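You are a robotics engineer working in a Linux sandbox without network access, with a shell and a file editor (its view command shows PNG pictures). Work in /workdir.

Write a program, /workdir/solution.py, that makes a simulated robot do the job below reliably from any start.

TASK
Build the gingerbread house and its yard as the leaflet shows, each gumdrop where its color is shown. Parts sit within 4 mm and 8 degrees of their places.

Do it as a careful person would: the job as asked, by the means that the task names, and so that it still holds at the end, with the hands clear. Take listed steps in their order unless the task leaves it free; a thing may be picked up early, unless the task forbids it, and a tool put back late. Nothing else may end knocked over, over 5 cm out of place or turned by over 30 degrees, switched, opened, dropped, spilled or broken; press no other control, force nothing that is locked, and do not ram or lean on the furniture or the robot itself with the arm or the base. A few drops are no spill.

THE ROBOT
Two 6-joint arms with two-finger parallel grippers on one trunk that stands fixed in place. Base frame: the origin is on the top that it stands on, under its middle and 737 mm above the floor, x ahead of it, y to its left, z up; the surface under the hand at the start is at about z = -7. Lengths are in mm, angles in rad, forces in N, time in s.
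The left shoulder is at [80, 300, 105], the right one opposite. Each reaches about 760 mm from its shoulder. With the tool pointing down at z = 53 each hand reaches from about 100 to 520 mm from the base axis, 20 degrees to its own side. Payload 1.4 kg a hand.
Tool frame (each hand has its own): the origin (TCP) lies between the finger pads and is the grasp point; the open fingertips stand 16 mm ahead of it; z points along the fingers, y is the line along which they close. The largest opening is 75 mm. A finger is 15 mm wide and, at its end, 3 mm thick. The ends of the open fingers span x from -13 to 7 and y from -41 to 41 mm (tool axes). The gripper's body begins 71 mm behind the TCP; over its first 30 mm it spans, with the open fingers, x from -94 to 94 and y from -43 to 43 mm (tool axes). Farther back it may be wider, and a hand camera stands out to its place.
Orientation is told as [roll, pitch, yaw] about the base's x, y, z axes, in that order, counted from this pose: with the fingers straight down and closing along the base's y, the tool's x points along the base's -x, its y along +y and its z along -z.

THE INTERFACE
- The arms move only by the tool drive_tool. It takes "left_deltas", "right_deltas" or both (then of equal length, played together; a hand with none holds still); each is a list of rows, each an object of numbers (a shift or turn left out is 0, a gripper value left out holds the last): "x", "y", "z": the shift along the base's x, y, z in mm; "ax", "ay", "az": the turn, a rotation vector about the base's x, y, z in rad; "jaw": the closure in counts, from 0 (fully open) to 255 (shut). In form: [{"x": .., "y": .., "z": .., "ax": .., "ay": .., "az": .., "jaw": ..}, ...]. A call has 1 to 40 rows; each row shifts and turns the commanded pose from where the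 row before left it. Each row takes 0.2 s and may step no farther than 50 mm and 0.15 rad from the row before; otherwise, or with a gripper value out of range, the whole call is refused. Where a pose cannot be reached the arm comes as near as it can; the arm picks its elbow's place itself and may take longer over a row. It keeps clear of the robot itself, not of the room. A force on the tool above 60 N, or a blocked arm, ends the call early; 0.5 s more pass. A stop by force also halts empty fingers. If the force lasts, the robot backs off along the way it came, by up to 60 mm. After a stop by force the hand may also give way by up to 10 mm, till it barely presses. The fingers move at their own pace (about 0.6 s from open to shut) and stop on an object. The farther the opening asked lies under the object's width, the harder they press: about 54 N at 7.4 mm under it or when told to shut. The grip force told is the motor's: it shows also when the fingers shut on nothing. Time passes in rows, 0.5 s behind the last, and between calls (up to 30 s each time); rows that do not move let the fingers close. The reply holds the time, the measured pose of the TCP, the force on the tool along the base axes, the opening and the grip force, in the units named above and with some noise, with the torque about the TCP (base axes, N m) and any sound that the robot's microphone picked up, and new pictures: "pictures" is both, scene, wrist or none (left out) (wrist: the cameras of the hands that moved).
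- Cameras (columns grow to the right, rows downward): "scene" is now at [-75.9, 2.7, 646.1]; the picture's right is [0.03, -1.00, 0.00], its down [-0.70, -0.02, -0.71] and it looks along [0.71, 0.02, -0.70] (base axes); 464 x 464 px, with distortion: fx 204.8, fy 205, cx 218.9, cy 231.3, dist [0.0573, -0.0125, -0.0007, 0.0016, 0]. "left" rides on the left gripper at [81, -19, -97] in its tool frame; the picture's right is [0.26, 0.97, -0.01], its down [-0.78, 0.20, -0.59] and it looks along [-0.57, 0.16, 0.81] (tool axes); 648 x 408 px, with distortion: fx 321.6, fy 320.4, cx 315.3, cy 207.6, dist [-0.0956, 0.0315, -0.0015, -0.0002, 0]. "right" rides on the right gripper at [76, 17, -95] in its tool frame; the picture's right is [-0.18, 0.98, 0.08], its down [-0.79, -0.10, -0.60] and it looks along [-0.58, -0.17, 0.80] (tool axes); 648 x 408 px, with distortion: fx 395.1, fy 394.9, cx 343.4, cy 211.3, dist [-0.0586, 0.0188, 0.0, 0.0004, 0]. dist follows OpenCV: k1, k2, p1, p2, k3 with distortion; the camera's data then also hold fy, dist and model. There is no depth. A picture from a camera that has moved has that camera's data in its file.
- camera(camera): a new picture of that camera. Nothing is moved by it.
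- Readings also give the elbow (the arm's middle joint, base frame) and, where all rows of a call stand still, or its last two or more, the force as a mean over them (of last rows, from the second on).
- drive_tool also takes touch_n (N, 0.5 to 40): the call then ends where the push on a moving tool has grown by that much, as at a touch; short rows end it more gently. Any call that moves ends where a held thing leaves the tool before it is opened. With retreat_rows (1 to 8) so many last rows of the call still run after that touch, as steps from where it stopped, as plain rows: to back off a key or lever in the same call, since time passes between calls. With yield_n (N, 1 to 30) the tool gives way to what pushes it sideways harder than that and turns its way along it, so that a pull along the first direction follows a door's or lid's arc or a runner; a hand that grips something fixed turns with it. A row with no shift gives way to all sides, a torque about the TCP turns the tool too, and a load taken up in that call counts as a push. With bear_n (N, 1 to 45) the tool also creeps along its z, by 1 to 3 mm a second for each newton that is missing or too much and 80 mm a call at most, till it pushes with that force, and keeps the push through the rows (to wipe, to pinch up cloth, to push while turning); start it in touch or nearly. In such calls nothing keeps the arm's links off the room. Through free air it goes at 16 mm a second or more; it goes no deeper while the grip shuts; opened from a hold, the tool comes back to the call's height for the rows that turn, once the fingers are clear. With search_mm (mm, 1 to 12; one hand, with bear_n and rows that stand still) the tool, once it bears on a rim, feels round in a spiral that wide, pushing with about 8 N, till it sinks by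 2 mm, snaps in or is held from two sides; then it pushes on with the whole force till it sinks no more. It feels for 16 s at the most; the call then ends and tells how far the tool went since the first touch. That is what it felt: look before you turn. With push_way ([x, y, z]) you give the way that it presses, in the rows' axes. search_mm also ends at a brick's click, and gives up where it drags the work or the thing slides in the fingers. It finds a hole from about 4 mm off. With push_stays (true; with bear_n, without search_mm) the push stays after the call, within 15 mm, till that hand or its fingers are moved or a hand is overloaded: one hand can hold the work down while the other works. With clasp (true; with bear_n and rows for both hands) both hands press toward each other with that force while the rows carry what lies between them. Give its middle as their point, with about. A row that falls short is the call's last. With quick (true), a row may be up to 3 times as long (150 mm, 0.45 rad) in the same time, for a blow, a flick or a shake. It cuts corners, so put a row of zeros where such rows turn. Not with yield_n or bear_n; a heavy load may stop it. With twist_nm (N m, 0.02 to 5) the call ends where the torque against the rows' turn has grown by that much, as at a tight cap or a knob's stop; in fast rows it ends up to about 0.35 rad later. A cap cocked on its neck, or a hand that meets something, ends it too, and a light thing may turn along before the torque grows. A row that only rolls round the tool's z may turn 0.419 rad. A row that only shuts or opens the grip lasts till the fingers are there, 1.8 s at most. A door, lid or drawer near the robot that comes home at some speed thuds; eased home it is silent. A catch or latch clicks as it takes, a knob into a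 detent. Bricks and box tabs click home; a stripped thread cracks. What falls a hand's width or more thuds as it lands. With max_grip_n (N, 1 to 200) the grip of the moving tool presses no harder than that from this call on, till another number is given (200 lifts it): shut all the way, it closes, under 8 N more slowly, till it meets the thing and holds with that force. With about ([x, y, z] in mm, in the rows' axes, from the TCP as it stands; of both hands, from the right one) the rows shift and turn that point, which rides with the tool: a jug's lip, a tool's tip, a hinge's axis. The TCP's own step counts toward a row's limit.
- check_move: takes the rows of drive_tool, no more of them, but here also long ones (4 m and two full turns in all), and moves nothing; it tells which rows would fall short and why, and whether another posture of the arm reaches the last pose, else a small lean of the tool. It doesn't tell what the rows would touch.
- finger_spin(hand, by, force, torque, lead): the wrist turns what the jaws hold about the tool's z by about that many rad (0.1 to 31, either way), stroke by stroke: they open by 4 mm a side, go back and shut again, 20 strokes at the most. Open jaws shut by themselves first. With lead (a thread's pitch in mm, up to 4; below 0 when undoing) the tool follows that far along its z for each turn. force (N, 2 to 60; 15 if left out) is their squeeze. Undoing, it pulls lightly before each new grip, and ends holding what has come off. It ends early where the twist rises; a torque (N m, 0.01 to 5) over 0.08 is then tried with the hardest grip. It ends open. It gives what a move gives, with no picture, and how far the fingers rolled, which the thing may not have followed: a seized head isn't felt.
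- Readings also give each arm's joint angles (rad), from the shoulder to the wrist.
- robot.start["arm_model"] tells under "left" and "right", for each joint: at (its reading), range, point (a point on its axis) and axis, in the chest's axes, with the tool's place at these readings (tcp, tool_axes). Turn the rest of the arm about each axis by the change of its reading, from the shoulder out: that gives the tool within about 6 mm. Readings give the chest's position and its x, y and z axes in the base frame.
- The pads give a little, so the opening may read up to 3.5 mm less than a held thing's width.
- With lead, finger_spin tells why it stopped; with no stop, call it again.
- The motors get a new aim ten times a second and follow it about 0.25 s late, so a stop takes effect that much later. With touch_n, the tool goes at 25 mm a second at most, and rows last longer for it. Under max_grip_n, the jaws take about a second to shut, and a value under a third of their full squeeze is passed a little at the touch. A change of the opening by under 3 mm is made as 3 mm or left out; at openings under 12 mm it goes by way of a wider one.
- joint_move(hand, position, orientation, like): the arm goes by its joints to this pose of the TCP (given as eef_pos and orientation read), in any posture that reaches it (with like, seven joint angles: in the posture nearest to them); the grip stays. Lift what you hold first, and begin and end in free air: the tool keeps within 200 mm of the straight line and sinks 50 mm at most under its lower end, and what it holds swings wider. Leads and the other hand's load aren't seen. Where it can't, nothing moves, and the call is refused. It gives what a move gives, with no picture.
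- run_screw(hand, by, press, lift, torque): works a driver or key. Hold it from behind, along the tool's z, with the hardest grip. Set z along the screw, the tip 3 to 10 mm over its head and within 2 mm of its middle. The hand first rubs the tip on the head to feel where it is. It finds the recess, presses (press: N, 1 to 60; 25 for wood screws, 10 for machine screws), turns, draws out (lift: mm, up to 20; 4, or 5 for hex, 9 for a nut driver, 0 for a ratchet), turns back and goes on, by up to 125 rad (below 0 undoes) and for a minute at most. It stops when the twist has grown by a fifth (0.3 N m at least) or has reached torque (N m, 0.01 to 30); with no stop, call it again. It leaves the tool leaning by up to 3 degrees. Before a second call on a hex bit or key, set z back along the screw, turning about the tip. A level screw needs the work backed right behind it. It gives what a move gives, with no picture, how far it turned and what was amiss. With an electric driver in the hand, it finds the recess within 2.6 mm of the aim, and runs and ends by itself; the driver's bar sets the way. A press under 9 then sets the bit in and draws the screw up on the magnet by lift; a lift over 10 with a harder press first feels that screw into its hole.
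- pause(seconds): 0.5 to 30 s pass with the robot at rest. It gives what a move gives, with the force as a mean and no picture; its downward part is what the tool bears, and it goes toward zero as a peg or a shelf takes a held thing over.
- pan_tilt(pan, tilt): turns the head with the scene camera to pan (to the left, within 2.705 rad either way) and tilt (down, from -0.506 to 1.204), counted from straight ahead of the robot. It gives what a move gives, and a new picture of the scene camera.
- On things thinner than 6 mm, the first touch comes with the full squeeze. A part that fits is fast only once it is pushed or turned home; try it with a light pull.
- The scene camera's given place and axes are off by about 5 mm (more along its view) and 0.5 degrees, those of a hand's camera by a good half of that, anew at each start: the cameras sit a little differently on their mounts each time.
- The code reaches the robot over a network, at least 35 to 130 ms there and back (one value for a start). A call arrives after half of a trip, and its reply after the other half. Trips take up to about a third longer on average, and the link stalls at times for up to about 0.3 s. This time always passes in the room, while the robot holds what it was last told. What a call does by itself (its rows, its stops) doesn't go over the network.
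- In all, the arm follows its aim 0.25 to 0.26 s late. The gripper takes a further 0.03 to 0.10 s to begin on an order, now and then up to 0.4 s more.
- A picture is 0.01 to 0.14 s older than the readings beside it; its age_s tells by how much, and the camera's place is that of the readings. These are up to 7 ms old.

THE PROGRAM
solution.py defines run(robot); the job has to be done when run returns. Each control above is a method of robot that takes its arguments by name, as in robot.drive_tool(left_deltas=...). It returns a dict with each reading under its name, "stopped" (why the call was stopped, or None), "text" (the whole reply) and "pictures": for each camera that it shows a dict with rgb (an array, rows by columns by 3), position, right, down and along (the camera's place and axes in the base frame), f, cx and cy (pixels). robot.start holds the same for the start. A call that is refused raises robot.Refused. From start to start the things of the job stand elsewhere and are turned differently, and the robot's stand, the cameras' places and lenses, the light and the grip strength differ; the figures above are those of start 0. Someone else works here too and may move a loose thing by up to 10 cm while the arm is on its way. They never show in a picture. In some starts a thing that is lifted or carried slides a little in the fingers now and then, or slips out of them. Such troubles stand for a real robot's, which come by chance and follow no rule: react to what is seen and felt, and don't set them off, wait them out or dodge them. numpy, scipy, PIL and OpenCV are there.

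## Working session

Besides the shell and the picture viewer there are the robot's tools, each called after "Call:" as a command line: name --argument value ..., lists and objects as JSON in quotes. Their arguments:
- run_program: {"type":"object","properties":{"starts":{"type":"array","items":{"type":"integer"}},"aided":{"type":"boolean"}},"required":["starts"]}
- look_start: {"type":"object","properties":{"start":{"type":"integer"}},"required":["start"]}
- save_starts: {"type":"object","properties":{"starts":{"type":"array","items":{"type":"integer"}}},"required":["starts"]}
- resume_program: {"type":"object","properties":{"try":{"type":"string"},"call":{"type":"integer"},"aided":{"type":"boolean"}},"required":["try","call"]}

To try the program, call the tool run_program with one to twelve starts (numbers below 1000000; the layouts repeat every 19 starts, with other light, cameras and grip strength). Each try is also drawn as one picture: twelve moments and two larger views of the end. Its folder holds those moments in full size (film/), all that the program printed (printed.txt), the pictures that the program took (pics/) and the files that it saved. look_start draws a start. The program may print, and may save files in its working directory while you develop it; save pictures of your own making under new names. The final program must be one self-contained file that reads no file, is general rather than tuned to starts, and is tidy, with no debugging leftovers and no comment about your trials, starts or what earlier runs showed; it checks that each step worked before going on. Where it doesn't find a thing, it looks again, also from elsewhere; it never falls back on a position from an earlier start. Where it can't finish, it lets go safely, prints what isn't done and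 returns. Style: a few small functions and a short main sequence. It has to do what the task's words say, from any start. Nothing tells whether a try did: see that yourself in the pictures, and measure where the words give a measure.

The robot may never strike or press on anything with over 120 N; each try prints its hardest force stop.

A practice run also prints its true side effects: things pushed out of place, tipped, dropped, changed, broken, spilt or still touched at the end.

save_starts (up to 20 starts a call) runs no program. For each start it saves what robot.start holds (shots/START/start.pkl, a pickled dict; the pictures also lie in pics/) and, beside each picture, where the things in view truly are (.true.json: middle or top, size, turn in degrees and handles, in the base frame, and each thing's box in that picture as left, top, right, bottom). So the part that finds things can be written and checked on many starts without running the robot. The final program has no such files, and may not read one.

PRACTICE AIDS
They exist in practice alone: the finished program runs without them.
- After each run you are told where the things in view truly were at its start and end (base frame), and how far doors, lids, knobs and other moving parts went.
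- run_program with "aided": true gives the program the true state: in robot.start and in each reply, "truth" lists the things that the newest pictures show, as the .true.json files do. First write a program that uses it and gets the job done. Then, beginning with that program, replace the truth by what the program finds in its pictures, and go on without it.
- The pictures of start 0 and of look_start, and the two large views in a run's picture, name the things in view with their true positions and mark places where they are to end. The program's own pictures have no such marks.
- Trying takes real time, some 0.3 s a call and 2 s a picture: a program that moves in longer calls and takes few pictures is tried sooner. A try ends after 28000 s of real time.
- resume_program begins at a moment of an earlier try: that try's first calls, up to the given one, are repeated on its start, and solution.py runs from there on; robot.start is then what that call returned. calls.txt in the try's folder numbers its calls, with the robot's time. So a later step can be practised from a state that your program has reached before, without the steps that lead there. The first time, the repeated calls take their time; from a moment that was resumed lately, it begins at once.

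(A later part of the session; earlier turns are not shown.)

```bash
cd /workdir && ls && wc -l src/* && cat mk.sh && cat exp/dbg.py && cat src/00_head.py src/50_arm.py
```

```text
dev
exp
mk.sh
old
pics
runs
shots
solution.py
src
start0
tmp
   27 src/00_head.py
  140 src/10_geom.py
  222 src/15_shape.py
  101 src/20_view.py
   85 src/30_cake.py
   63 src/35_kit.py
   85 src/40_fit.py
  122 src/45_find.py
  258 src/50_arm.py
  109 src/60_bench.py
  171 src/65_survey.py
  135 src/70_plan.py
   15 src/75_goals.py
  139 src/80_handle.py
   81 src/90_main.py
 1753 total
#!/bin/bash
cd /workdir; cat src/*.py "$@" > solution.py; python3 -c "import ast;ast.parse(open('/workdir/solution.py').read())"; cat src/*.py > dev/sol.py


import pickle as _pk, time as _time, builtins as _bi, traceback as _tb
_LOG=open('log.txt','w')
def print(*a):
    _bi.print(_t(),*a,file=_LOG,flush=True)
    if a[0].startswith(('Trying','Stopped','Not in','The house')): _bi.print(_t(),*a)
class Rec:
    def __init__(s, robot): s._r=robot; s.start=s.last=robot.start; s.Refused=robot.Refused; s.n=0; s.tr=[]
    def __getattr__(s,name):
        def f(**kw):
            s.last=r=getattr(s._r,name)(**kw); s.n+=1
            s.tr.append((name,TAG[0],{k:v for k,v in kw.items() if 'deltas' not in k},{k:v for k,v in r.items() if k not in('pictures','truth')}))
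            for l in r['text'].split('\n'):
                if 'sound' in l.lower() or 'thud' in l: print('  SOUND',l[:150])
            return r
        return f
np.set_printoptions(precision=1,suppress=True,linewidth=170)
SHOTS=[]; TAG=['cake']; BENCH=None; ROBOT=None
def _t(): return f"[{ROBOT.n}]"
def fmt(s): return '('+' '.join(f'{x:.1f}' for x in s[:3])+' | '+' '.join(f'{x:.1f}' for x in np.degrees(s[3:]))+')'
def _tilt(f): return np.degrees(np.arccos(np.clip(f[2,2],-1,1)))
def _wrap(name,tag=None,after=None):
    f=globals()[name]
    def g(*a,**k):
        old=TAG[0]
        if tag: TAG[0]=tag(*a) if callable(tag) else tag
        try: r=f(*a,**k)
        finally: TAG[0]=old
        if after: after(r,*a)
        return r
    globals()[name]=g
def _meth(cls,name,after):
    f=getattr(cls,name)
    def g(*a,**k):
        r=f(*a,**k); after(r,*a); return r
    setattr(cls,name,g)
_wrap('find_parts','survey',lambda r,b,*a:print('FOUND',len(b.parts),'pictures',len(SHOTS),b.parts[-1].shape.name,b.parts[-1].middle))
_wrap('read_leaflet','leaflet',lambda r,b:print('leaflet',r))
_wrap('inspect',lambda b,p,*a:'inspect '+p.shape.name)
_wrap('refind',None,lambda r,p,*a:print('INSPECT',p.shape.name,r.middle,'moved %.1f tilt %.0f q%.2f m%.2f'%(norm(r.middle-p.middle),_tilt(r.pose),r.fit.quality,r.match)))
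_wrap('review','check'); _wrap('take',lambda b,p,*a:'take '+p.shape.name); _wrap('put',lambda b,a,*r:'put '+a.held.shape.name)
_wrap('plan_move',None,lambda l,b,p,g:print('  PLAN',l.arm.side,'cost %.1f'%l.cost,'to',l.end[:3,3],'hold',l.hold[:3,3],'tilts %.0f %.0f'%(180-_tilt(p.pose@l.hold),180-_tilt(l.end@l.hold))))
def _sits(r,p,g):
    o=inv(g)@p.pose; d=p.middle-carry(g,p.shape.middle)[0]
    if norm(d)<30: print('  SITS',p.shape.name,r,d,'tilt %.1f yaw %.1f'%(_tilt(o),np.degrees(np.arctan(o[1,0]/o[0,0]))))
_wrap('sits',None,_sits)
def _b(r,s,*a):
    global BENCH
    BENCH=s
_meth(Bench,'__init__',_b)
def _p(v,arm):
    r=ROBOT.last; o=BENCH.other(arm)
    SHOTS.append(dict(tag=TAG[0],call=ROBOT.n,side=arm.side,picture=r['pictures'][arm.side],pose=v.pose,opening=arm.opening,truth=r.get('truth'),joints=v.joints,ojoints=o.true_joints,oopen=o.opening,parts=[(p.shape.name,p.pose) for p in BENCH.parts]))
    v.index=len(SHOTS)-1
_meth(Arm,'picture',_p)
_meth(Arm,'send',lambda ok,arm,*a: ok or print('  STOP',arm.side,arm.reply['stopped'],[l[:230] for l in arm.reply['text'].split('\n') if not l.startswith(('left_','right_','chest','head','time','truth')) and 'joints allow' not in l]))
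_sq=Arm.squeeze
def _s(arm,w,f):
    n=ROBOT.n; r=_sq(arm,w,f); print('   grip',r,'w%.1f'%(w/arm.per_mm),*['%.1f/%.1f'%(t[3][arm.side+'_opening'],t[3][arm.side+'_grip_force']) for t in ROBOT.tr[n::2]]); return r
Arm.squeeze=_s
FITS=[]; QUIET=[0]
def _show(t,s,frame,word):
    print('  ',word,len(s.views),fmt(step_between(frame,t.pose)),f'q{t.fit.quality:.2f} m{t.match:.2f}')
    for v in s.views: SHOTS[v.index].update(pose=v.pose,found=(t.shape.name,t.pose))
def _j(t,s,frame,*a):
    if QUIET[0]: FITS.append((t,s))
    elif TAG[0].startswith(('take','put','check')): _show(t,s,frame,'judge')
_meth(Search,'judge',_j)
_mg=refit_grip
def refit_grip(s,tool,frame,*a):
    QUIET[0]=1; r=_mg(s,tool,frame,*a); QUIET[0]=0; FITS.clear(); _show(r,s,frame,'held'); return r
_lower=lower
def lower(arm,end,*a):
    f=arm.follow; out=[]
    def g(p,**k):
        r=f(p,**k); out.append(('W' if len(p)>=8 else '')+'%.1f,%.1f,%.1f'%tuple(step_between(end,arm.held.pose)[:3])+'/%.0f'%arm.reply[arm.side+'_wrist_force'][2]); return r
    arm.follow=g
    try: return _lower(arm,end,*a)
    finally: del arm.follow; print('   lower',*out)
_run=run
def run(robot):
    global ROBOT
    ROBOT=Rec(robot)
    try: globals().get('main',_run)(ROBOT)
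    except Exception: print('CRASH',_tb.format_exc()); _bi.print('CRASH')
    finally:
        print('END pictures',len(SHOTS),'cpu',round(_time.process_time()),'time',ROBOT.tr[-1][3].get('time'))
        _pk.dump((SHOTS,robot.start,[(a.shared,a.own,a.sightings) for a in BENCH.arms],[(a.cast,a.backdrop) for a in BENCH.arms],[(p.shape.name,p.pose) for p in BENCH.parts],ROBOT.tr),open('shots.pkl','wb'))
"""Build the gingerbread house and its yard with two arms and their hand cameras.

Everything is reckoned in the cake board's frame (mm): the origin is the middle of the icing,
x points away from the robot, y to the left and z up. The icing beads serve as the target on
which the arms are calibrated. Parts are found and measured by fitting their shapes to pictures.
"""
import itertools
from contextlib import contextmanager, suppress
from functools import cached_property
from types import SimpleNamespace

import cv2
import numpy as np
from numpy.linalg import inv, norm
from scipy.linalg import block_diag
from scipy.spatial import KDTree
from scipy.spatial.distance import cdist
from scipy.spatial.transform import Rotation

X, Y, Z = np.eye(3)
RANDOM = np.random.default_rng(0)


class Trouble(Exception):
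    """A step did not work; the message tells why."""


# ---------------------------------------------------------------- an arm

# Cross-sections of a finger in the tool's frame: z, the two ends in x, and the thickness.
FINGER = np.array([(16, 5, -8, 2.8), (0, 6, -23, 4.8), (-22, 7, -44, 11.5), (-36, 7.5, -62, 16.5),
                   (-48, 8, -92, 21), (-62, 8, -94, 23)])
PALM = grid((4, -94), (-42, 42), (-63, -100))
PARKED = np.array([0.15, -0.3, -0.05, -0.3, 0, 0])


def finger_balls():
    """Balls (x, y, z, radius) that fill a finger whose pad lies at y = 0."""
    balls, z = [], 14.4
    while z > -62:
        rear, front, thickness = (np.interp(-z, -FINGER[:, 0], column) for column in FINGER.T[1:])
        radius = thickness / 2
        count = int((rear - front - thickness) / (radius + 2)) + 2
        balls += [(x, radius, z, radius) for x in np.linspace(rear - radius, front + radius, count)]
        z -= radius + 2.5
    return np.array(balls)


FINGER_BALLS = finger_balls()
LINK_BALLS = {1: grid([0], [0], np.arange(0, 265, 44), [42]),
              2: np.linspace((20, 0, 60, 44), (245, 0, 60, 44), 6),
              3: np.array([(0, 0, -37, 48), (0, 0, -74, 48), (50, 0, -70, 52)]),
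              6: np.r_[grid((-14, -34, -56, -76), (-26, -9, 9, 26), [-80], [21]), grid([-44], [0], (-112, -140), [34])]}


def gap_to_itself(centres, radii):
    """The least gap between the balls of an arm's hand and those of its upper arm."""
    return (norm(centres[..., 16:38, None, :] - centres[..., None, :7, :], axis=-1) - radii[16:38, None] - radii[:7]).min((-1, -2))


class Arm:
    """One arm: its calibration against the cake board, its readings and its moves."""

    def __init__(self, robot, side, cake_pose):
        self.robot, self.side, self.reply = robot, side, robot.start
        self.parked = PARKED * (1 if side == "left" else (-1, 1, 1, 1, 1, 1))
        self.shoulder = pose(robot.start["chest position"] + robot.start["arm_model"][side]["point"][0] * (X + Y))
        self.aim = self.tool_reading()
        self.joints = self.meant = self.joints_read(self.aim)
        self.play = 0.0
        self.given_mount = inv(self.aim) @ View(robot.start["pictures"][side]).reading
        self.given_base = inv(cake_pose @ turned(Y, 0.017))
        self.sightings, self.failed = [], []
        self.held, self.grip, self.width = None, np.eye(4), 0.0
        self.cast, self.backdrop = np.zeros(3), None
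        self.adopt(np.zeros(7), np.zeros(18))

    def adopt(self, shared, own):
        """Take over the errors that both arms share (cake pose, scale) and its own (base, camera, joints)."""
        self.shared, self.own, self.per_mm, self.offsets = shared, own, 1 / (1 + shared[6]), own[12:]
        self.base = pose(shared[:3], shared[3:6]) @ self.given_base @ pose(own[:3], own[3:6]) @ self.shoulder
        self.mount = sized(self.given_mount @ pose(own[6:9], own[9:12]), self.per_mm)

    def tool_reading(self):
        turn = Rotation.from_euler("xyz", self.reply[self.side + "_orientation"]).as_rotvec()
        return pose(self.reply[self.side + "_eef_pos"], turn) @ FINGERS_DOWN

    def joints_read(self, reading):
        return joint_angles(inv(self.shoulder) @ reading)[0]

    def frames(self, joints):
        """Where the joints and the tool truly are at these readings."""
        return sized(self.base @ link_frames(joints + self.offsets + sag(joints)), self.per_mm)

    def reach(self, tools):
        """About which readings put the tool at these poses, and the margin to the arm's limits there."""
        joints, margin = joint_angles(inv(self.base) @ sized(tools, 1 / self.per_mm))
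        joints = joints - self.offsets
        limits = np.minimum(joints - JOINT_RANGE[0], JOINT_RANGE[1] - joints).min(-1)
        return joints, np.minimum(np.minimum(margin + 0.1, limits), joints[..., 2] + 1.1)

    def reluctance(self, joints):
        """A cost for postures that are like those in which something has just gone wrong."""
        return sum(2 * np.exp(-((joints - each) ** 2).sum(-1) / 0.4) for each in self.failed)

    def joints_for(self, tools):
        joints = self.reach(tools)[0]
        return joints - sag(joints)

    def balls(self, joints, opening):
        """Centres and radii of balls that fill the arm."""
        frames = self.frames(joints)
        camera = np.linspace((*(self.mount[:3, 3] - 14 * self.mount[:3, 2]) / self.per_mm, 25), (0, 0, -115, 10), 4)
        groups = [(frames[..., link, :, :], balls) for link, balls in (*LINK_BALLS.items(), (6, camera))]
        for side in (1, -1):
            pad = frames[..., 6, :, :] @ pose(np.multiply.outer(side * self.per_mm * opening / 2, Y))
            groups.append((pad, FINGER_BALLS * (1, side, 1, 1)))
        return (np.concatenate([carry(frame, balls[:, :3] * self.per_mm) for frame, balls in groups], -2),
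                np.concatenate([balls[:, 3] * self.per_mm for _, balls in groups]))

    def body(self, joints):
        """Balls that fill the arm and what it holds."""
        centres, radii = self.balls(joints, self.opening)
        if self.held:
            load = carry(self.frames(joints)[..., 6, :, :] @ self.grip, self.held.shape.skin[:150, :3])
            return np.concatenate([centres, load], -2), np.pad(radii, (0, load.shape[-2]), constant_values=2)
        return centres, radii

    def as_thing(self, joints, swell=1.0):
        centres, radii = self.balls(joints, self.opening)
        return Thing(Balls(centres, swell * radii))

    def hulls(self):
        """Corners of convex bodies that make up the hand and the forearm as they stand now."""
        frames = self.frames(self.true_joints)
        for side in (1, -1):
            sections = [grid(ends, side * (self.opening / 2 + np.array([0, thick])), [z]) for z, *ends, thick in FINGER]
            yield from (carry(frames[6], np.r_[pair] * self.per_mm) for pair in zip(sections, sections[1:]))
        yield carry(frames[6], PALM * self.per_mm)
        for link, balls in LINK_BALLS.items():
            yield from (carry(frames[link], ball[:3] + ball[3] * unit(grid(*[(-1, 0, 1)] * 3))) for ball in balls if ball[3] > 30)

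    @property
    def true_joints(self):
        return self.joints - self.play * np.eye(6)[0]

    @property
    def tool(self):
        return self.frames(self.true_joints)[6]

    @property
    def opening(self):
        return self.reply[self.side + "_opening"]

    @property
    def grip_force(self):
        return self.reply[self.side + "_grip_force"]

    def note(self, reading):
        joints = self.joints_read(reading)
        self.play = np.clip(self.play + joints[0] - self.joints[0], -SHOULDER_PLAY, SHOULDER_PLAY)
        self.joints = joints
        if self.held:
            self.held.pose = self.tool @ self.grip

    def add_sighting(self, view, information):
        doubt = inv(information / 2 + 1e-6 * np.eye(6)) + np.diag([0.3] * 3 + [0.001] * 3) ** 2
        self.sightings.append((view.joints, view.pose, np.linalg.cholesky(inv(doubt)).T))

    def misfits(self):
        """By how many standard deviations the calibration misses each measured camera pose."""
        if not self.sightings:
            return np.zeros(0)
        joints, measured, roots = map(np.array, zip(*self.sightings))
        return np.einsum("nij,nj->ni", roots, twist(inv(measured) @ self.frames(joints)[:, 6] @ self.mount)).ravel()

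    def picture(self):
        view = View(self.robot.camera(camera=self.side)["pictures"][self.side])
        self.note(view.reading @ inv(self.given_mount))
        view.arm, view.joints, view.pose = self, self.true_joints, self.tool @ self.mount
        view.cast, view.backdrop = self.cast, self.backdrop
        return view

    def send(self, rows, **options):
        """Play rows of drive_tool; False if the arm was stopped or fell short."""
        for first in range(0, len(rows), 40):
            self.reply = self.robot.drive_tool(**{self.side + "_deltas": rows[first:first + 40]}, **options)
            self.note(self.tool_reading())
            stopped = self.reply["stopped"] or "out of reach" in self.reply["text"] or "short by" in self.reply["text"]
            if stopped:
                self.aim = self.tool_reading()
            if self.held and (self.grip_force < 0.4 or "left the tool" in self.reply["text"]):
                part, self.held = self.held, None
                raise Trouble(f"the {part.shape.name} slipped out of the fingers")
            if stopped:
                return False
        return True

    def rows_for(self, path):
        """Rows that take the joints through a path, leading each by as much as its friction holds it back."""
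        lead, leads = np.zeros(6), []
        for change in np.diff(np.r_[[self.true_joints], path], axis=0):
            lead = (lead + 3 * change).clip(-FRICTION_LAG, FRICTION_LAG)
            leads.append(lead)
        aims = np.r_[[self.aim], self.shoulder @ link_frames(path + leads)[:, 6]]
        return [dict(zip(("x", "y", "z", "ax", "ay", "az"), map(float, step))) for step in step_between(aims[:-1], aims[1:])], aims[-1]

    def follow(self, path):
        rows, self.aim = self.rows_for(path)
        self.meant = path[-1]
        return self.send(rows + [{}])

    def trim(self, share):
        """Make up in later moves for a share of what the arm now lies off the place that was meant."""
        meant, reached = self.shoulder @ link_frames(np.array([self.meant, self.true_joints]))[:, 6]
        self.aim = stepped(self.aim, share * step_between(meant, reached))

    def swing_through(self, stops, pace=1.0):
        """Go through these readings along straight lines in joint space, easing in and out of each."""
        path = [self.joints]
        for stop in stops:
            tools = link_frames(np.linspace(path[-1], stop, 13))[:, 6]
            steps = step_between(tools[:-1], tools[1:]) * 12
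            rows = int(max(norm(steps[:, :3], axis=1).max() / 29, norm(steps[:, 3:], axis=1).max() / 0.09) / pace) + 2
            path.extend(path[-1] + np.outer(0.5 - 0.5 * np.cos(np.pi * np.arange(1, rows + 1) / rows), stop - path[-1]))
        return self.follow(np.array(path[1:]))

    def slide_to(self, tool, stride=8.0):
        """Take the tool to a pose along a straight line."""
        start = self.tool
        step = step_between(start, tool)
        rows = int(max(norm(step[:3]) / stride, norm(step[3:]) / 0.06)) + 1
        return self.follow(self.joints_for(stepped(start, np.linspace(0, step, rows + 1)[1:])))

    def settle(self, tool, tolerance=0.7):
        """Slide to a pose, and make up for the joints' softness till the readings agree with it."""
        for _ in range(5):
            stopped = not self.slide_to(tool)
            miss = norm(step_between(self.tool, tool) * (1, 1, 0.8, 30, 30, 30))
            if stopped or miss > 8:
                raise Trouble(f"the {self.side} hand doesn't get to its place")
            self.trim(0.3 if miss < 1.5 else 0.6)
            if miss < tolerance:
                break

    def set_jaws(self, opening):
        self.send([{"jaw": float(np.clip(255 * (1 - opening / 75), 0, 255))}])

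    def squeeze(self, width, force):
        """Shut the fingers a little farther each time, till they press a part of this width with at least this force.

        The jaws go by whole millimetres, and would add three if they were left short of what is asked."""
        aim = width / self.per_mm - 0.7 - force / 7
        for _ in range(5):
            aim = self.opening - round(self.opening - aim)
            self.set_jaws(aim + 0.28)
            if self.grip_force >= force:
                return self.opening * self.per_mm < width + 2.5
            self.set_jaws(max(self.opening + 4, 13))
            aim -= 0.8
        return False


SHARED_SIGMA = np.r_[[15] * 3, 0.01, 0.01, 0.05, 0.04]
OWN_SIGMA = np.r_[10, 6, 4, [0.005] * 3, [3] * 3, [0.005] * 3, 0.015, 0.01, 0.015, [0.04] * 3]


def calibrate(arms):
    """Fit the cake's pose, the kit's scale and both arms' errors to the camera poses measured so far."""
    def misfit(errors):
        for arm, own in zip(arms, errors[7:].reshape(2, -1)):
            arm.adopt(errors[:7], own)
        return np.concatenate([arm.misfits() for arm in arms])

    errors, sigma = np.r_[arms[0].shared, arms[0].own, arms[1].own], np.r_[SHARED_SIGMA, OWN_SIGMA, OWN_SIGMA]
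    for _ in range(2):
        now = misfit(errors)
        slopes = np.transpose([misfit(errors + step) - now for step in np.diag(sigma * 1e-3)]) / (sigma * 1e-3)
        wanted, weights = slopes @ errors - now, np.ones(len(now))
        for _ in range(6):
            errors = solve(slopes, wanted, weights, sigma)[0]
            weights = (1 / (1 + ((slopes @ errors - wanted).reshape(-1, 6) ** 2).mean(1) / 3)).repeat(6)
    return np.sqrt((misfit(errors).reshape(-1, 6) ** 2).mean(1))
```

```bash
cd /workdir && cat src/75_goals.py src/80_handle.py src/90_main.py
```

```text
def places(colours):
    """The places to be filled, in the leaflet's order; a place gets its part once that sits there."""
    def at(x, y, z=0.0):
        return pose((x, y, z))

    sides = (1, -1)
    goals = ([(GABLE, at(x, 0)) for x in GABLE_X]
             + [(WALL, at(HOUSE_X, side * 38.85) @ turned(Z, np.pi / 2)) for side in sides[::-1]]
             + [(ROOF, at(HOUSE_X, side * 32.6, 76) @ turned(X, side * np.radians(-42))) for side in sides]
             + [(RIDGE, at(HOUSE_X, 0, 96.1)), (CHIMNEY, at(HOUSE_X, 0, 93.6))]
             + [(kind, at(x, side * y)) for kind, (x, y) in ((FENCE, FENCE_AT), (TREE, TREE_AT)) for side in sides]
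             + [(PUMPKIN, at(*PUMPKIN_AT))] + [(GUMDROPS[colour], at(*spot)) for colour, spot in zip(colours, GUMDROPS_AT)])
    return [SimpleNamespace(kind=kind, goal=goal, part=None) for kind, goal in goals]


# ---------------------------------------------------------------- taking and putting

def take(bench, part, leg):
    """Grip a part as the leg tells, and lift it."""
    arm = leg.arm
    bench.park(bench.other(arm))
    arm.set_jaws(leg.opening)
    bench.travel(arm, arm.joints_for(backed_off(arm, part.pose @ leg.hold)))
    arm.settle(backed_off(arm, part.pose @ leg.hold) @ pose(4 * Z), 1.5)
    view = bench.picture(arm)
    view.slack = 0.5
    found = Search(part.shape, [view], bench.others(part)).judge(part.pose, (1.5, 1.5, 0.4, 0.003, 0.003, 0.02))
    if not found.likely or norm(found.middle - part.middle) > 5:
        raise Trouble(f"the {part.shape.name} isn't where it was")
    part.pose = found.pose
    try:
        for short, tolerance in ((18, 3), (10, 3), (3, 1.5), (0, 0.7)):
            arm.settle(part.pose @ leg.hold @ pose(-short * Z), tolerance)
        if not arm.squeeze(leg.width, HOLDS[part.shape].force):
            raise Trouble(f"the fingers missed the {part.shape.name}")
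        arm.held, arm.grip, arm.width = part, inv(leg.hold), leg.width
        arm.settle(sized(leg.lifts[0], 0.5) @ part.pose @ leg.hold, 8)
    except Trouble:
        let_go(arm, leg.opening)
        raise
    arm.slide_to(leg.lifts[0] @ found.pose @ leg.hold, 6)


def let_go(arm, opening):
    arm.held = None
    arm.set_jaws(opening)
    arm.slide_to(backed_off(arm, arm.tool), 6)


def close_search(bench, part, watchers):
    return Search(part.shape, [located(bench, bench.picture(arm)) for arm in watchers], bench.others(part))


def refit_grip(search, tool, frame, flat):
    """The best fit for a held part, which may have slid or turned between the pads."""
    def unpinched(frames):
        return barred(search.shape.distance(carry(inv(frames) @ tool, PADS[:, :3])).min(-1) > 1)

    def demerit(fit):
        return unpinched(fit.pose) + norm(twist(inv(pads) @ fit.pose @ inv(frame) @ pads) * np.repeat((0.005, 0.6), 3)) - fit.merit

    pads, askew = tool @ pose(9 * Z), 0.002 if flat else 0.03
    down = np.outer((0, 4, 8), -tool[2, :3] * (1, 0, 1))
    slips = pose(RANDOM.normal(0, (6, 0, 6), (1500, 3)), RANDOM.normal(0, 0.25 * Y, (1500, 3)) * RANDOM.integers(2, size=(1500, 1)))
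    frames = pads @ np.r_[pose(down), slips] @ inv(pads) @ frame
    rated = frames[np.argsort(unpinched(frames) - search.rate(frames, 300)[0])[:4]]
    return min((search.judge(start, (3, 1.5, 3, askew, 0.04, askew), pads) for start in [*frames[:3], *rated]), key=demerit)


def measure_grip(bench, arm, watchers):
    """Correct the pose of the held part, which gives a little in the grip, if the cameras can make it out."""
    give = inv(arm.grip) @ np.diag([1, np.clip(arm.opening * arm.per_mm / arm.width, 0.92, 1), 1, 1]) @ arm.grip
    found = refit_grip(close_search(bench, arm.held, watchers), arm.tool, arm.held.pose @ give, arm.width < 8)
    if found.likely:
        arm.held.pose = found.pose @ inv(give)
        arm.grip = inv(arm.tool) @ arm.held.pose


def post_watcher(bench, arm, end):
    """Bring the other hand's camera to where it sees the part go to its end; gives the arms that can see it."""
    watcher, part = bench.other(arm), Thing(arm.held.shape, pose(15 * Z) @ end)
    tool = end @ inv(arm.grip)
    postures = np.r_[[arm.joints], arm.joints_for(np.array([tool, backed_off(arm, tool)]))]
    own_way = unit(part.middle - (tool @ arm.mount)[:3, 3])
    dislike = (hiddenness(part, bench.others(arm.held) + [arm.as_thing(joints) for joints in postures[:2]])
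               + 2 * (WAYS @ own_way) ** 2 + 2 * abs(WAYS[:, 2] + 0.65))
    for swell in (1.4, 1.9):
        with suppress(Trouble):
            with bench.avoiding([arm.as_thing(joints, swell) for joints in postures]):
                joints = bench.viewpoint(watcher, part.middle, 170 + 1.3 * norm(part.shape.high - part.shape.middle), dislike)
            bench.travel(watcher, joints)
            if "other arm" not in arm.robot.check_move(**{arm.side + "_deltas": arm.rows_for(postures)[0]})["text"]:
                return [arm, watcher]
    bench.park(watcher)
    return [arm]


def lower(arm, end):
    """Lower the held part to its end, and wiggle it where it catches; True if it got there."""
    def height():
        return arm.held.pose[2, 3] - end[2, 3]

    seat, wiggles = end @ inv(arm.grip), [1.0, 2.0]
    for _ in range(25):
        aim = max(height() - 4, -1.5)
        arm.slide_to(pose(aim * Z) @ seat, 3)
        if height() < 0.3 or aim + 1.5 < height() < 2.8:
            return True
        if height() < aim + 1.5:
            arm.trim(0.2)
        elif height() > aim + 2.8:
            if not wiggles:
                break
            angles = np.linspace(0, 2 * np.pi, 9)
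            arm.follow(arm.joints_for(pose(table(wiggles.pop(0) * np.c_[np.cos(angles), np.sin(angles)], aim)) @ seat))
    return False


def put(bench, arm, end, lift, opening):
    """Set the held part down at a pose, under the eyes of both cameras; True if it is then seen there."""
    part = arm.held
    hover = pose((HOLDS[part.shape].entry + 3) * Z) @ end
    bench.park(bench.other(arm))
    bench.travel(arm, arm.joints_for(lift @ end @ inv(arm.grip)))
    watchers = post_watcher(bench, arm, end)
    for _ in range(8):
        measure_grip(bench, arm, watchers)
        aligned = norm(step_between(part.pose, hover)[:3]) < 1.5
        arm.settle(hover @ inv(arm.grip))
        if aligned:
            if lower(arm, end):
                break
            arm.settle(hover @ inv(arm.grip))
    else:
        raise Trouble(f"the {part.shape.name} doesn't go into its place")
    let_go(arm, opening)
    found = close_search(bench, part, watchers).judge(part.pose, SETTLED)
    part.pose = found.pose
    return found.likely


def set_aside(bench, arm):
    """Set the held part down on a free spot, just as it is held."""
    part = arm.held
    bench.park(bench.other(arm))
    stance = pose(-part.middle * (X + Y) - carry(part.pose, part.shape.edges[:, :3]).min(0) * Z) @ part.pose
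    for stage in stages(bench, part) @ stance:
        joints, margins = arm.reach(pose(np.outer((4, 30), Z)) @ stage @ inv(arm.grip))
        if margins.min() > 0.1 and bench.gaps(arm, joints).min() > 0:
            bench.travel(arm, joints[1])
            lower(arm, stage)
            return let_go(arm, arm.opening + 10)


# ---------------------------------------------------------------- the job

def sits(part, goal):
    """Whether a part is well at its goal, in one of its symmetric turns."""
    off = inv(goal) @ part.pose
    cosines = [off[2, 2]] + [abs(off[0, 0])] * (len(HOLDS[part.shape].symmetries) == 2)
    return norm(carry(off, part.shape.middle) - part.shape.middle) < 3.3 and min(cosines) > np.cos(np.radians(7))


def advance(bench, part, goal):
    """Take a part one leg toward its goal; True once it is seen to sit there."""
    if not inspect(bench, part):
        look_again(bench, part)
        return False
    if sits(part, goal):
        return True
    leg = plan_move(bench, part, goal)
    take(bench, part, leg)
    return put(bench, leg.arm, leg.end, leg.lifts[1], leg.opening) and sits(part, goal)


def clear_hands(bench):
    """Set down what a hand still holds, and take both hands away."""
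    for arm in sorted(bench.arms * 3, key=lambda each: not each.held):
        with suppress(Trouble):
            if arm.held:
                set_aside(bench, arm)
            bench.park(arm)


def fill(bench, place, plan):
    """Bring one of the parts that are still loose to a place."""
    for arm in bench.arms:
        arm.failed.clear()
    for _ in range(12):
        spare = [part for part in bench.parts if part.shape is place.kind and all(part is not each.part for each in plan)]
        part = min(spare, key=lambda each: norm(each.middle - place.goal[:3, 3]), default=None)
        try:
            if part is None:
                find_parts(bench, np.ones(len(FLOOR)), 6)
            elif advance(bench, part, place.goal):
                place.part = part
                return
        except Trouble as trouble:
            print(f"Trying again: {trouble}.")
            for arm in bench.arms:
                arm.failed.append(arm.meant)
            clear_hands(bench)
        if any(arm.held for arm in bench.arms):
            break
    raise Trouble(f"the {place.kind.name} doesn't get to its place")


def review(bench, plan):
    """Look the whole work over, and take its part from each place that doesn't look right any more."""
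    views = []
    for point in grid([-60], (70, -70), [20]).repeat(2, 0) + np.outer((0, 90, 0, 90), X):
        with suppress(Trouble):
            views.append(located(bench, bench.look(bench.nearest_arm(point), point, 250, fresh_slant(point, views) + WAYS @ point / 100)))
    for place in plan:
        found = Search(place.kind, views, bench.others(place.part)).judge(place.part.pose, SETTLED)
        if not (found.likely and sits(found, place.goal) or inspect(bench, place.part) and sits(place.part, place.goal)):
            place.part = None


def run(robot):
    bench, plan = Bench(robot), places(GUMDROPS)
    try:
        survey(bench)
        plan = places(read_leaflet(bench))
        for place in plan:
            fill(bench, place, plan)
        review(bench, plan)
        for place in plan:
            if place.part is None and place.kind not in (GABLE, WALL, RIDGE):
                fill(bench, place, plan)
    except (Trouble, robot.Refused) as trouble:
        print(f"Stopped: {trouble}.")
    clear_hands(bench)
    missing = [place.kind.name for place in plan if place.part is None]
    print("Not in place: " + ", ".join(missing) + "." if missing else "The house and its yard are built.")
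```

```bash
cd /workdir && cat src/70_plan.py src/60_bench.py
```

```text
# ---------------------------------------------------------------- planning how to hold a part

# Points of a finger's pad in the tool's frame, the share by which the fingers open, and a cost for holding a part so.
PADS = np.array([(-3, 0, 5, 1, 0), (-2, 0, 9, 1, 0.1), (-1.5, 0, 12, 1, 0.3), (-1.5, 0, 14, 1, 0.7), (2.5, 0, 13.5, 1, 0.8),
                 (-6.5, 0, 13.5, 1, 0.8), (-1.5, 0, 14, 0.6, 1.1), (3.5, 0, 14.5, 0.6, 1.5), (-7, 0, 14.5, 0.6, 1.5)])
BACKED_OFF = pose(np.outer((0, 12, 24, 32, 40), -Z))


class Holds:
    """All the ways in which the fingers can hold one kind of part.

    A pinch is: its point, the way across the part (degrees about z, from x, and out of level),
    the width there, how much wider the fingers may open, and a cost. The entry is the depth of the part's seat."""

    def __init__(self, symmetry, force, entry, pinches):
        self.symmetries, self.force, self.entry = turned(Z, np.arange(symmetry) * 2 * np.pi / symmetry), force, entry
        flips = (-90, 90) if symmetry == 2 else [90]
        pinch, pad, flip, tilt = np.int32(grid(range(len(pinches)), range(len(PADS)), flips, range(-180, 180, 10))).T
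        pinches, pads = np.array(pinches, float)[pinch], PADS[pad]
        across, slant, self.widths, wider, costs = pinches.T[3:]
        turns = turned(Z, np.radians(across + flip)) @ turned(X, np.radians(slant)) @ turned(Y, np.radians(tilt))
        self.tools = pose(pinches[:, :3]) @ turns @ FINGERS_DOWN @ pose(-pads[:, :3])
        self.openings, self.costs = self.widths + wider * pads[:, 3], costs + pads[:, 4]


def faces(*points):
    return [(0, y, z, 0, 0, 6, 11, y / 60) for y, z in points]


HOLDS = {GABLE: Holds(2, 13, 8, faces((0, 88), (20, 76), (53, 50)) + [(0, 53.15, 46, 90, 0, 21.1, 4, 4)]),
         WALL: Holds(2, 13, 42, faces((0, 56), (15, 56)) + [(0, 51.05, 22, 90, 0, 13.5, 4, 4)]),
         FENCE: Holds(2, 13, 8, faces((0, 20), (13.65, 20)) + [(0, 0, 18, 90, 0, 63.6, 8, 4)]),
         TREE: Holds(2, 13, 8, faces((0, 52), (0, 42)) + [(0, 0, 33, 90, 0, 32.6, 10, 4)]),
         ROOF: Holds(2, 6, 7, [(0, 0, 13, across, 0, 18.2, 11, 0) for across in range(0, 180, 15)]),
         RIDGE: Holds(2, 9, 11, [(x, 0, 6, 90, 0, 21, 10, x / 60) for x in (0, 20)]),
         CHIMNEY: Holds(24, 3, 12, [(0, 0, z, 0, 0, 18.7, 11, 0) for z in (24, 30)]),
         PUMPKIN: Holds(24, 2.5, 5, [(0, 0, 10.5, 0, slant, 28, 10, abs(slant) / 12) for slant in (0, -15, 15)]),
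         **dict.fromkeys(GUMDROPS.values(), Holds(24, 2, 5, [(0, 0, 10, 0, 0, 15.5, 10, 0)]))}


def backed_off(arm, tool):
    """The pose from which the hand comes in to a hold; it lies nearer where the arm is at its limits."""
    poses = tool @ BACKED_OFF
    return poses[2 + (arm.reach(poses[3:])[1] > 0.03).sum()]


class Site:
    """What it costs one arm to take hold of a part, or to let go of it, at one pose."""

    def __init__(self, bench, arm, part, frame):
        self.arm, self.holds, self.things = arm, HOLDS[part.shape], bench.scenery(part)
        self.frames, lifts = frame @ self.holds.symmetries, pose(np.outer(np.arange(25, 121, 5), Z))
        self.lift = lifts[clearance(self.things, carry(lifts @ frame, part.shape.skin[:300, :3]), 0, 10).argmax()]
        self.things.append(Thing(part.shape, frame))
        tools = self.frames @ self.holds.tools[:, None]
        self.costs, downward = np.full(tools.shape[:2], np.inf), tools[..., 2, 2] < -0.25
        joints, margins = arm.reach(self.passages(tools[downward]))
        self.costs[downward] = (barred(margins[:, :-1].min(1) < 0.025) + 0.03 / margins.min(1).clip(0.025)
                                + 1 + tools[downward][:, 2, 2] + arm.reluctance(joints[:, 1]))
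        self.checked = np.isinf(self.costs)

    def passages(self, tools):
        """The poses that the hand passes on its way in and out."""
        lifted = [sized(self.lift, share) @ tools for share in (0.4, 1)]
        return np.stack([tools @ back for back in BACKED_OFF[:3]] + lifted + [tools @ BACKED_OFF[-1]], 1)

    def full_costs(self, rows):
        """The least cost of each of these holds, with what it adds that things stand near or in the camera's way."""
        which, turns = np.nonzero(~self.checked[rows])
        if len(which):
            joints = self.arm.joints_for(self.passages(self.frames[turns] @ self.holds.tools[rows[which]]))
            centres, radii = self.arm.balls(joints, self.holds.openings[rows[which], None])
            gaps = np.minimum(clearance(self.things[:-1], centres[..., 3:, :], 1.25 * radii[3:], 8).min(1),
                              clearance(self.things[-1:], centres[:, :3], radii, 8).min(1) * 2)
            gaps = np.minimum(gaps, gap_to_itself(centres, radii).min(1) / 3 - 1)
            self.costs[rows[which], turns] += barred(gaps < -1) + np.interp(gaps, (-1, 0.5, 1.5, 3, 8), (7, 1.5, 0.65, 0.25, 0))
            eyes = (self.arm.frames(joints[:, 1])[:, 6] @ self.arm.mount)[:, :3, 3]
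            sight = np.linspace(self.things[-1].middle + 10 * Z, eyes, 12, axis=1)[:, 1:]
            self.costs[rows[which], turns] += ramp(clearance(self.things[:-1], sight, 0, 10), 9, 3)
            self.checked[rows] = True
        return self.costs[rows].min(1)


def plan_leg(start, end):
    """The best hold for taking a part from one site to another; its cost is infinite if there is none."""
    holds = start.holds
    rough = start.costs.min(1) + end.costs.min(1)
    best, cost = cheapest(holds.costs + rough, lambda rows: start.full_costs(rows) + end.full_costs(rows) - rough[rows])
    if best is None:
        return SimpleNamespace(cost=cost)
    turn = holds.symmetries[start.costs[best].argmin()]
    return SimpleNamespace(arm=start.arm, hold=turn @ holds.tools[best], width=holds.widths[best], opening=holds.openings[best],
                           end=end.frames[end.costs[best].argmin()] @ inv(turn), lifts=(start.lift, end.lift), cost=cost)


def stages(bench, part, count=600):
    """Poses in which the part can stand on a free, level spot beside the cake board; the freest come first."""
    spots = RANDOM.uniform((-200, -400, 0), (180, 400, 0), (count, 3))
    frames = pose(spots + np.outer(ground(spots), Z)) @ turned(Z, RANDOM.uniform(0, 2 * np.pi, count))
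    under = ground(carry(frames, grid(*zip(part.shape.low - 12, part.shape.high + 12))))
    gaps = clearance(bench.scenery(part)[2:], carry(frames, part.shape.skin[:150, :3]), 0, 40)
    usable = (np.ptp(under, axis=1) == 0) & (gaps > 12)
    return frames[usable][np.argsort((abs(spots[:, 1]) / 10 - gaps + RANDOM.uniform(0, 30, count))[usable])]


def plan_move(bench, part, goal):
    """The next leg of a part's way: to its goal or, where that is awkward, to a spot where it can be taken anew."""
    def sites(frame):
        return [Site(bench, arm, part, frame) for arm in bench.arms]

    def best_leg(starts, ends):
        return min(map(plan_leg, starts, ends), key=lambda leg: leg.cost)

    starts, ends, spots = sites(part.pose), sites(goal), stages(bench, part)
    best = best_leg(starts, ends)
    least, lean = best.cost - 1, np.eye(4)
    if part.shape in GUMDROPS.values() and part.pose[2, 2] < 0.5:
        lean = pose(4 * Z, 0.5 * Y)
    for tried, stage in enumerate(spots[:30] if part.shape is not CHIMNEY else ()):
        if least < 1.5 + 0.25 * tried:
            break
        middles = sites(stage)
        second = best_leg(middles, ends)
        if second.cost < least:
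            first = best_leg(starts, sites(stage @ lean) if lean[2, 3] else middles)
            if first.cost + second.cost < least:
                best, least = first, first.cost + second.cost
    if np.isinf(least):
        stance = max(part.shape.stances, key=lambda each: -abs(each[2, 2] - part.pose[2, 2]))
        best = min((best_leg(starts, sites(stage @ stance)) for stage in spots[:10]), key=lambda leg: leg.cost, default=best)
    if np.isinf(best.cost):
        raise Trouble(f"no hand can take the {part.shape.name} to its place")
    return best


# ---------------------------------------------------------------- moving about and looking

def viewpoints(count=12000):
    """Ways to look at a point: the hand's turn, the point's direction from the camera, a factor on the distance."""
    pitch, side, roll, farther = RANDOM.uniform((-1.5, -1.1, -2, -0.3), (0.4, 1.1, 2, 0.5), (count, 4)).T
    spots = RANDOM.choice(unit(grid((-0.38, 0.38), [-0.16], [1])), count)
    return turned(Y, pitch) @ turned(X, side) @ turned(Z, roll) @ FINGERS_DOWN, spots, np.exp(farther)


HAND_TURNS, SPOTS, FARTHER = viewpoints()
WAYS = (turned(Z, 2.4 * np.arange(150)) @ turned(Y, np.arccos(np.linspace(-1, 0, 150))))[:, :3, 2]


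class Bench:
    """The two arms and all that is known to stand round them."""

    def __init__(self, robot):
        cake_pose = find_cake(View(robot.start["pictures"]["scene"]))
        self.arms = [Arm(robot, side, cake_pose) for side in ("left", "right")]
        self.parts, self.avoided = [], []
        self.fixtures = [Thing(Block(low, high)) for low, high in FIXTURES + RACKS + ROOM_WALLS]
        self.fixtures += [Thing(Block(low, high), inv(cake_pose)) for low, high in ROBOT_BODY]
        self.fixtures += [Thing(Block((-3, -240, -20), (150, 250, 330)), LEAFLET)]
        self.fixtures += [Thing(Balls(beads[:, :3] + (beads[0, 4] - beads[0, 3]) * Z, beads[:, 3])) for beads in BEADS]

    def other(self, arm):
        return self.arms[arm is self.arms[0]]

    def others(self, part):
        return [each for each in self.parts if each is not part]

    def scenery(self, part):
        """All that stands still while a part is moved."""
        return self.fixtures + self.avoided + self.others(part)

    @contextmanager
    def avoiding(self, things):
        """Keep clear of these things too, for a while."""
        self.avoided = things
        try:
            yield
        finally:
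            self.avoided = []

    def gaps(self, arm, joints):
        """How near the arm comes to anything, itself included, at each of these readings."""
        (centres, radii), other = arm.body(joints), self.other(arm)
        things = self.scenery(arm.held) + [other.as_thing(other.joints, 1.3)]
        return np.minimum(clearance(things, centres[..., 3:, :], radii[3:]), gap_to_itself(centres, radii))

    def route(self, arm, goal):
        """The stops of a short way to these readings that keeps clear of everything."""
        start, rng = arm.joints, np.random.default_rng(0)
        shares = grid(*[(0, 0.15, 0.35, 0.65, 1)] * 2)[:, :, None]
        shares = np.r_[shares, rng.uniform(0, 1, (150, 2, 1))]
        ends = np.array([start, goal])
        stops = ends + shares * ((0, -0.2, -0.25, -0.3, 0, 0) - ends) * (0, 1, 1, 1, 0.5, 0)
        stops[25:] += rng.normal(0, 0.15, stops[25:].shape)
        stops = stops.clip(*JOINT_RANGE + [[0.02], [-0.02]])
        for index in np.argsort(shares.sum((1, 2)) + (np.arange(len(shares)) >= 25) * 2, kind="stable"):
            way = np.r_[[start], stops[index][shares[index, :, 0] > 0], [goal]]
            path = np.vstack([np.linspace(a, b, int(abs(b - a).max() / 0.03) + 3) for a, b in zip(way, way[1:])])
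            gaps, spots = self.gaps(arm, path), arm.frames(path)[:, 6, :3, 3]
            needed = (gaps[[0, -1]] - 2 + 0.1 * cdist(spots, spots[[0, -1]])).min(1).clip(max=16)
            if (gaps >= needed).all():
                return way[1:]
        raise Trouble(f"the {arm.side} arm has no free way")

    def travel(self, arm, goal):
        arm.meant = goal
        for _ in range(2):
            if arm.swing_through(self.route(arm, goal), 0.6 if arm.held else 1):
                return arm.trim(0.3)
        raise Trouble(f"the {arm.side} arm was stopped on its way")

    def picture(self, arm):
        view = arm.picture()
        for corners in itertools.chain(*(each.hulls() for each in self.arms)):
            view.cover(corners)
        return view

    def viewpoint(self, arm, point, distance, dislike):
        """The readings from which to look at a point; dislike is a cost for each of the ways."""
        turns = turned(Z, np.arctan2(*(point - arm.base[:3, 3] * arm.per_mm)[1::-1])) @ HAND_TURNS
        cameras = turns @ arm.mount
        ways = np.einsum("nij,nj->ni", cameras[:, :3, :3], SPOTS)
        joints, margin = arm.reach(pose(point - ways * distance * FARTHER[:, None] - cameras[:, :3, 3]) @ turns)
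        costs = (dislike[(ways @ WAYS.T).argmax(1)] + abs(np.log(FARTHER))
                 + 0.03 * abs(joints - arm.joints).sum(1) + arm.reluctance(joints) + barred(margin < 0.06))
        best = cheapest(costs, lambda chosen: barred(self.gaps(arm, joints[chosen]) < 20))[0]
        if best is None:
            raise Trouble(f"the {arm.side} arm has no place to look from")
        return joints[best]

    def look(self, arm, point, distance, dislike):
        self.travel(arm, self.viewpoint(arm, point, distance, dislike))
        return self.picture(arm)

    def park(self, arm):
        if abs(arm.joints - arm.parked).max() > 0.1:
            self.travel(arm, arm.parked)

    def nearest_arm(self, point):
        """The arm that stands nearest to a point, with the other one out of its way."""
        arm = min(self.arms, key=lambda each: norm(each.base[:3, 3] * each.per_mm - point))
        self.park(self.other(arm))
        return arm
```

```bash
cd /workdir && grep -h "grip" runs/028_start*/log.txt | head -70
```

```text
[93]    grip True w6.2 5.7/8.9 4.8/49.4
[135]    grip True w6.2 5.4/12.8 4.8/49.9
[172]    grip True w6.2 5.4/12.7 4.8/14.9
[224]    grip True w6.2 5.4/12.8 5.4/16.9
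[289]    grip True w19.8 18.6/7.5 18.3/8.9 18.0/13.8 18.0/19.7
[331]    grip True w19.8 18.3/7.2 18.3/9.3 18.3/9.8 18.0/14.5
[373]    grip True w21.7 21.3/6.3 21.3/9.5
[443]    grip True w19.3 19.5/6.4
[480]    grip True w6.2 5.7/9.6 4.8/49.4
[520]    grip True w6.2 5.4/13.4
[557]    grip True w6.2 5.4/12.8 4.8/49.8
[597]    grip True w6.2 5.7/5.9 5.4/10.9 5.1/17.0
[637]    grip True w6.2 5.4/12.4 4.8/15.5
[677]    grip True w28.9 28.5/2.0 28.5/3.9
[717]    grip True w16.0 15.6/0.6 15.0/2.2
[754]    grip True w16.0 15.3/1.6 15.0/2.4
[778]    grip True w16.0 15.3/1.3 15.0/3.3
[816]    grip True w16.0 15.3/2.0
[859]    grip True w16.0 15.6/1.2 15.0/3.4
[94]    grip True w6.1 5.6/13.0
[136]    grip True w6.1 5.6/13.1
[188]    grip True w6.1 5.3/8.6 5.3/13.3
[241]    grip True w6.1 5.3/10.5 5.3/13.3
[302]    grip True w19.5 18.2/5.0 17.9/8.3 17.9/9.7 17.4/14.3
[365]    grip True w19.5 18.2/8.2 17.6/13.6 17.6/15.3
[406]    grip True w19.5 17.9/7.8 17.9/10.2 17.6/14.7
[451]    grip True w21.4 21.3/8.5 21.0/9.6
[487]    grip True w19.0 18.8/3.5
[525]    grip True w6.1 5.3/11.2 5.3/13.8
[563]    grip True w6.1 5.3/13.5
[608]    grip True w6.1 5.3/12.7 4.8/51.6
[654]    grip True w6.1 5.6/10.0 5.0/11.4 5.0/22.1
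[701]    grip True w28.5 27.7/2.9
[743]    grip True w15.8 14.8/1.4 14.3/3.1
[99]    grip True w6.2 5.5/9.9 5.5/11.9 5.2/54.5
[144]    grip True w6.2 5.5/14.7
[184]    grip True w6.2 5.5/13.4
[236]    grip True w6.2 5.5/13.8
[295]    grip True w19.7 18.5/5.3 17.4/20.0
[334]    grip True w19.7 18.1/6.7 18.1/10.3 17.8/14.0
[379]    grip True w21.5 21.1/8.1 20.7/9.3
[413]    grip True w19.2 19.2/7.4
[455]    grip True w6.2 5.5/7.5 5.5/12.3 5.2/14.1
[493]    grip True w6.2 5.2/13.7
[535]    grip True w6.2 5.5/9.2 4.8/54.5
[583]    grip True w6.2 5.5/7.0 5.2/12.4 5.2/14.5
[627]    grip True w6.2 5.5/7.2 5.2/13.0
[668]    grip True w28.7 27.8/3.3
[710]    grip True w15.9 15.2/2.2
[96]    grip True w5.9 5.3/10.6 5.3/14.3
[140]    grip True w5.9 5.3/14.9
[179]    grip True w5.9 5.3/13.9
[225]    grip True w5.9 4.9/14.5
[288]    grip True w19.0 17.9/8.4 17.5/10.4 17.5/15.3
[326]    grip True w19.0 17.9/10.1 17.5/16.0
[368]    grip True w20.8 20.1/10.6
[405]    grip True w18.5 18.6/6.9
[442]    grip True w5.9 4.9/12.4 4.9/15.1
[479]    grip True w5.9 4.9/13.9
[525]    grip True w5.9 4.9/14.0
[561]    grip True w5.9 4.9/13.7
```

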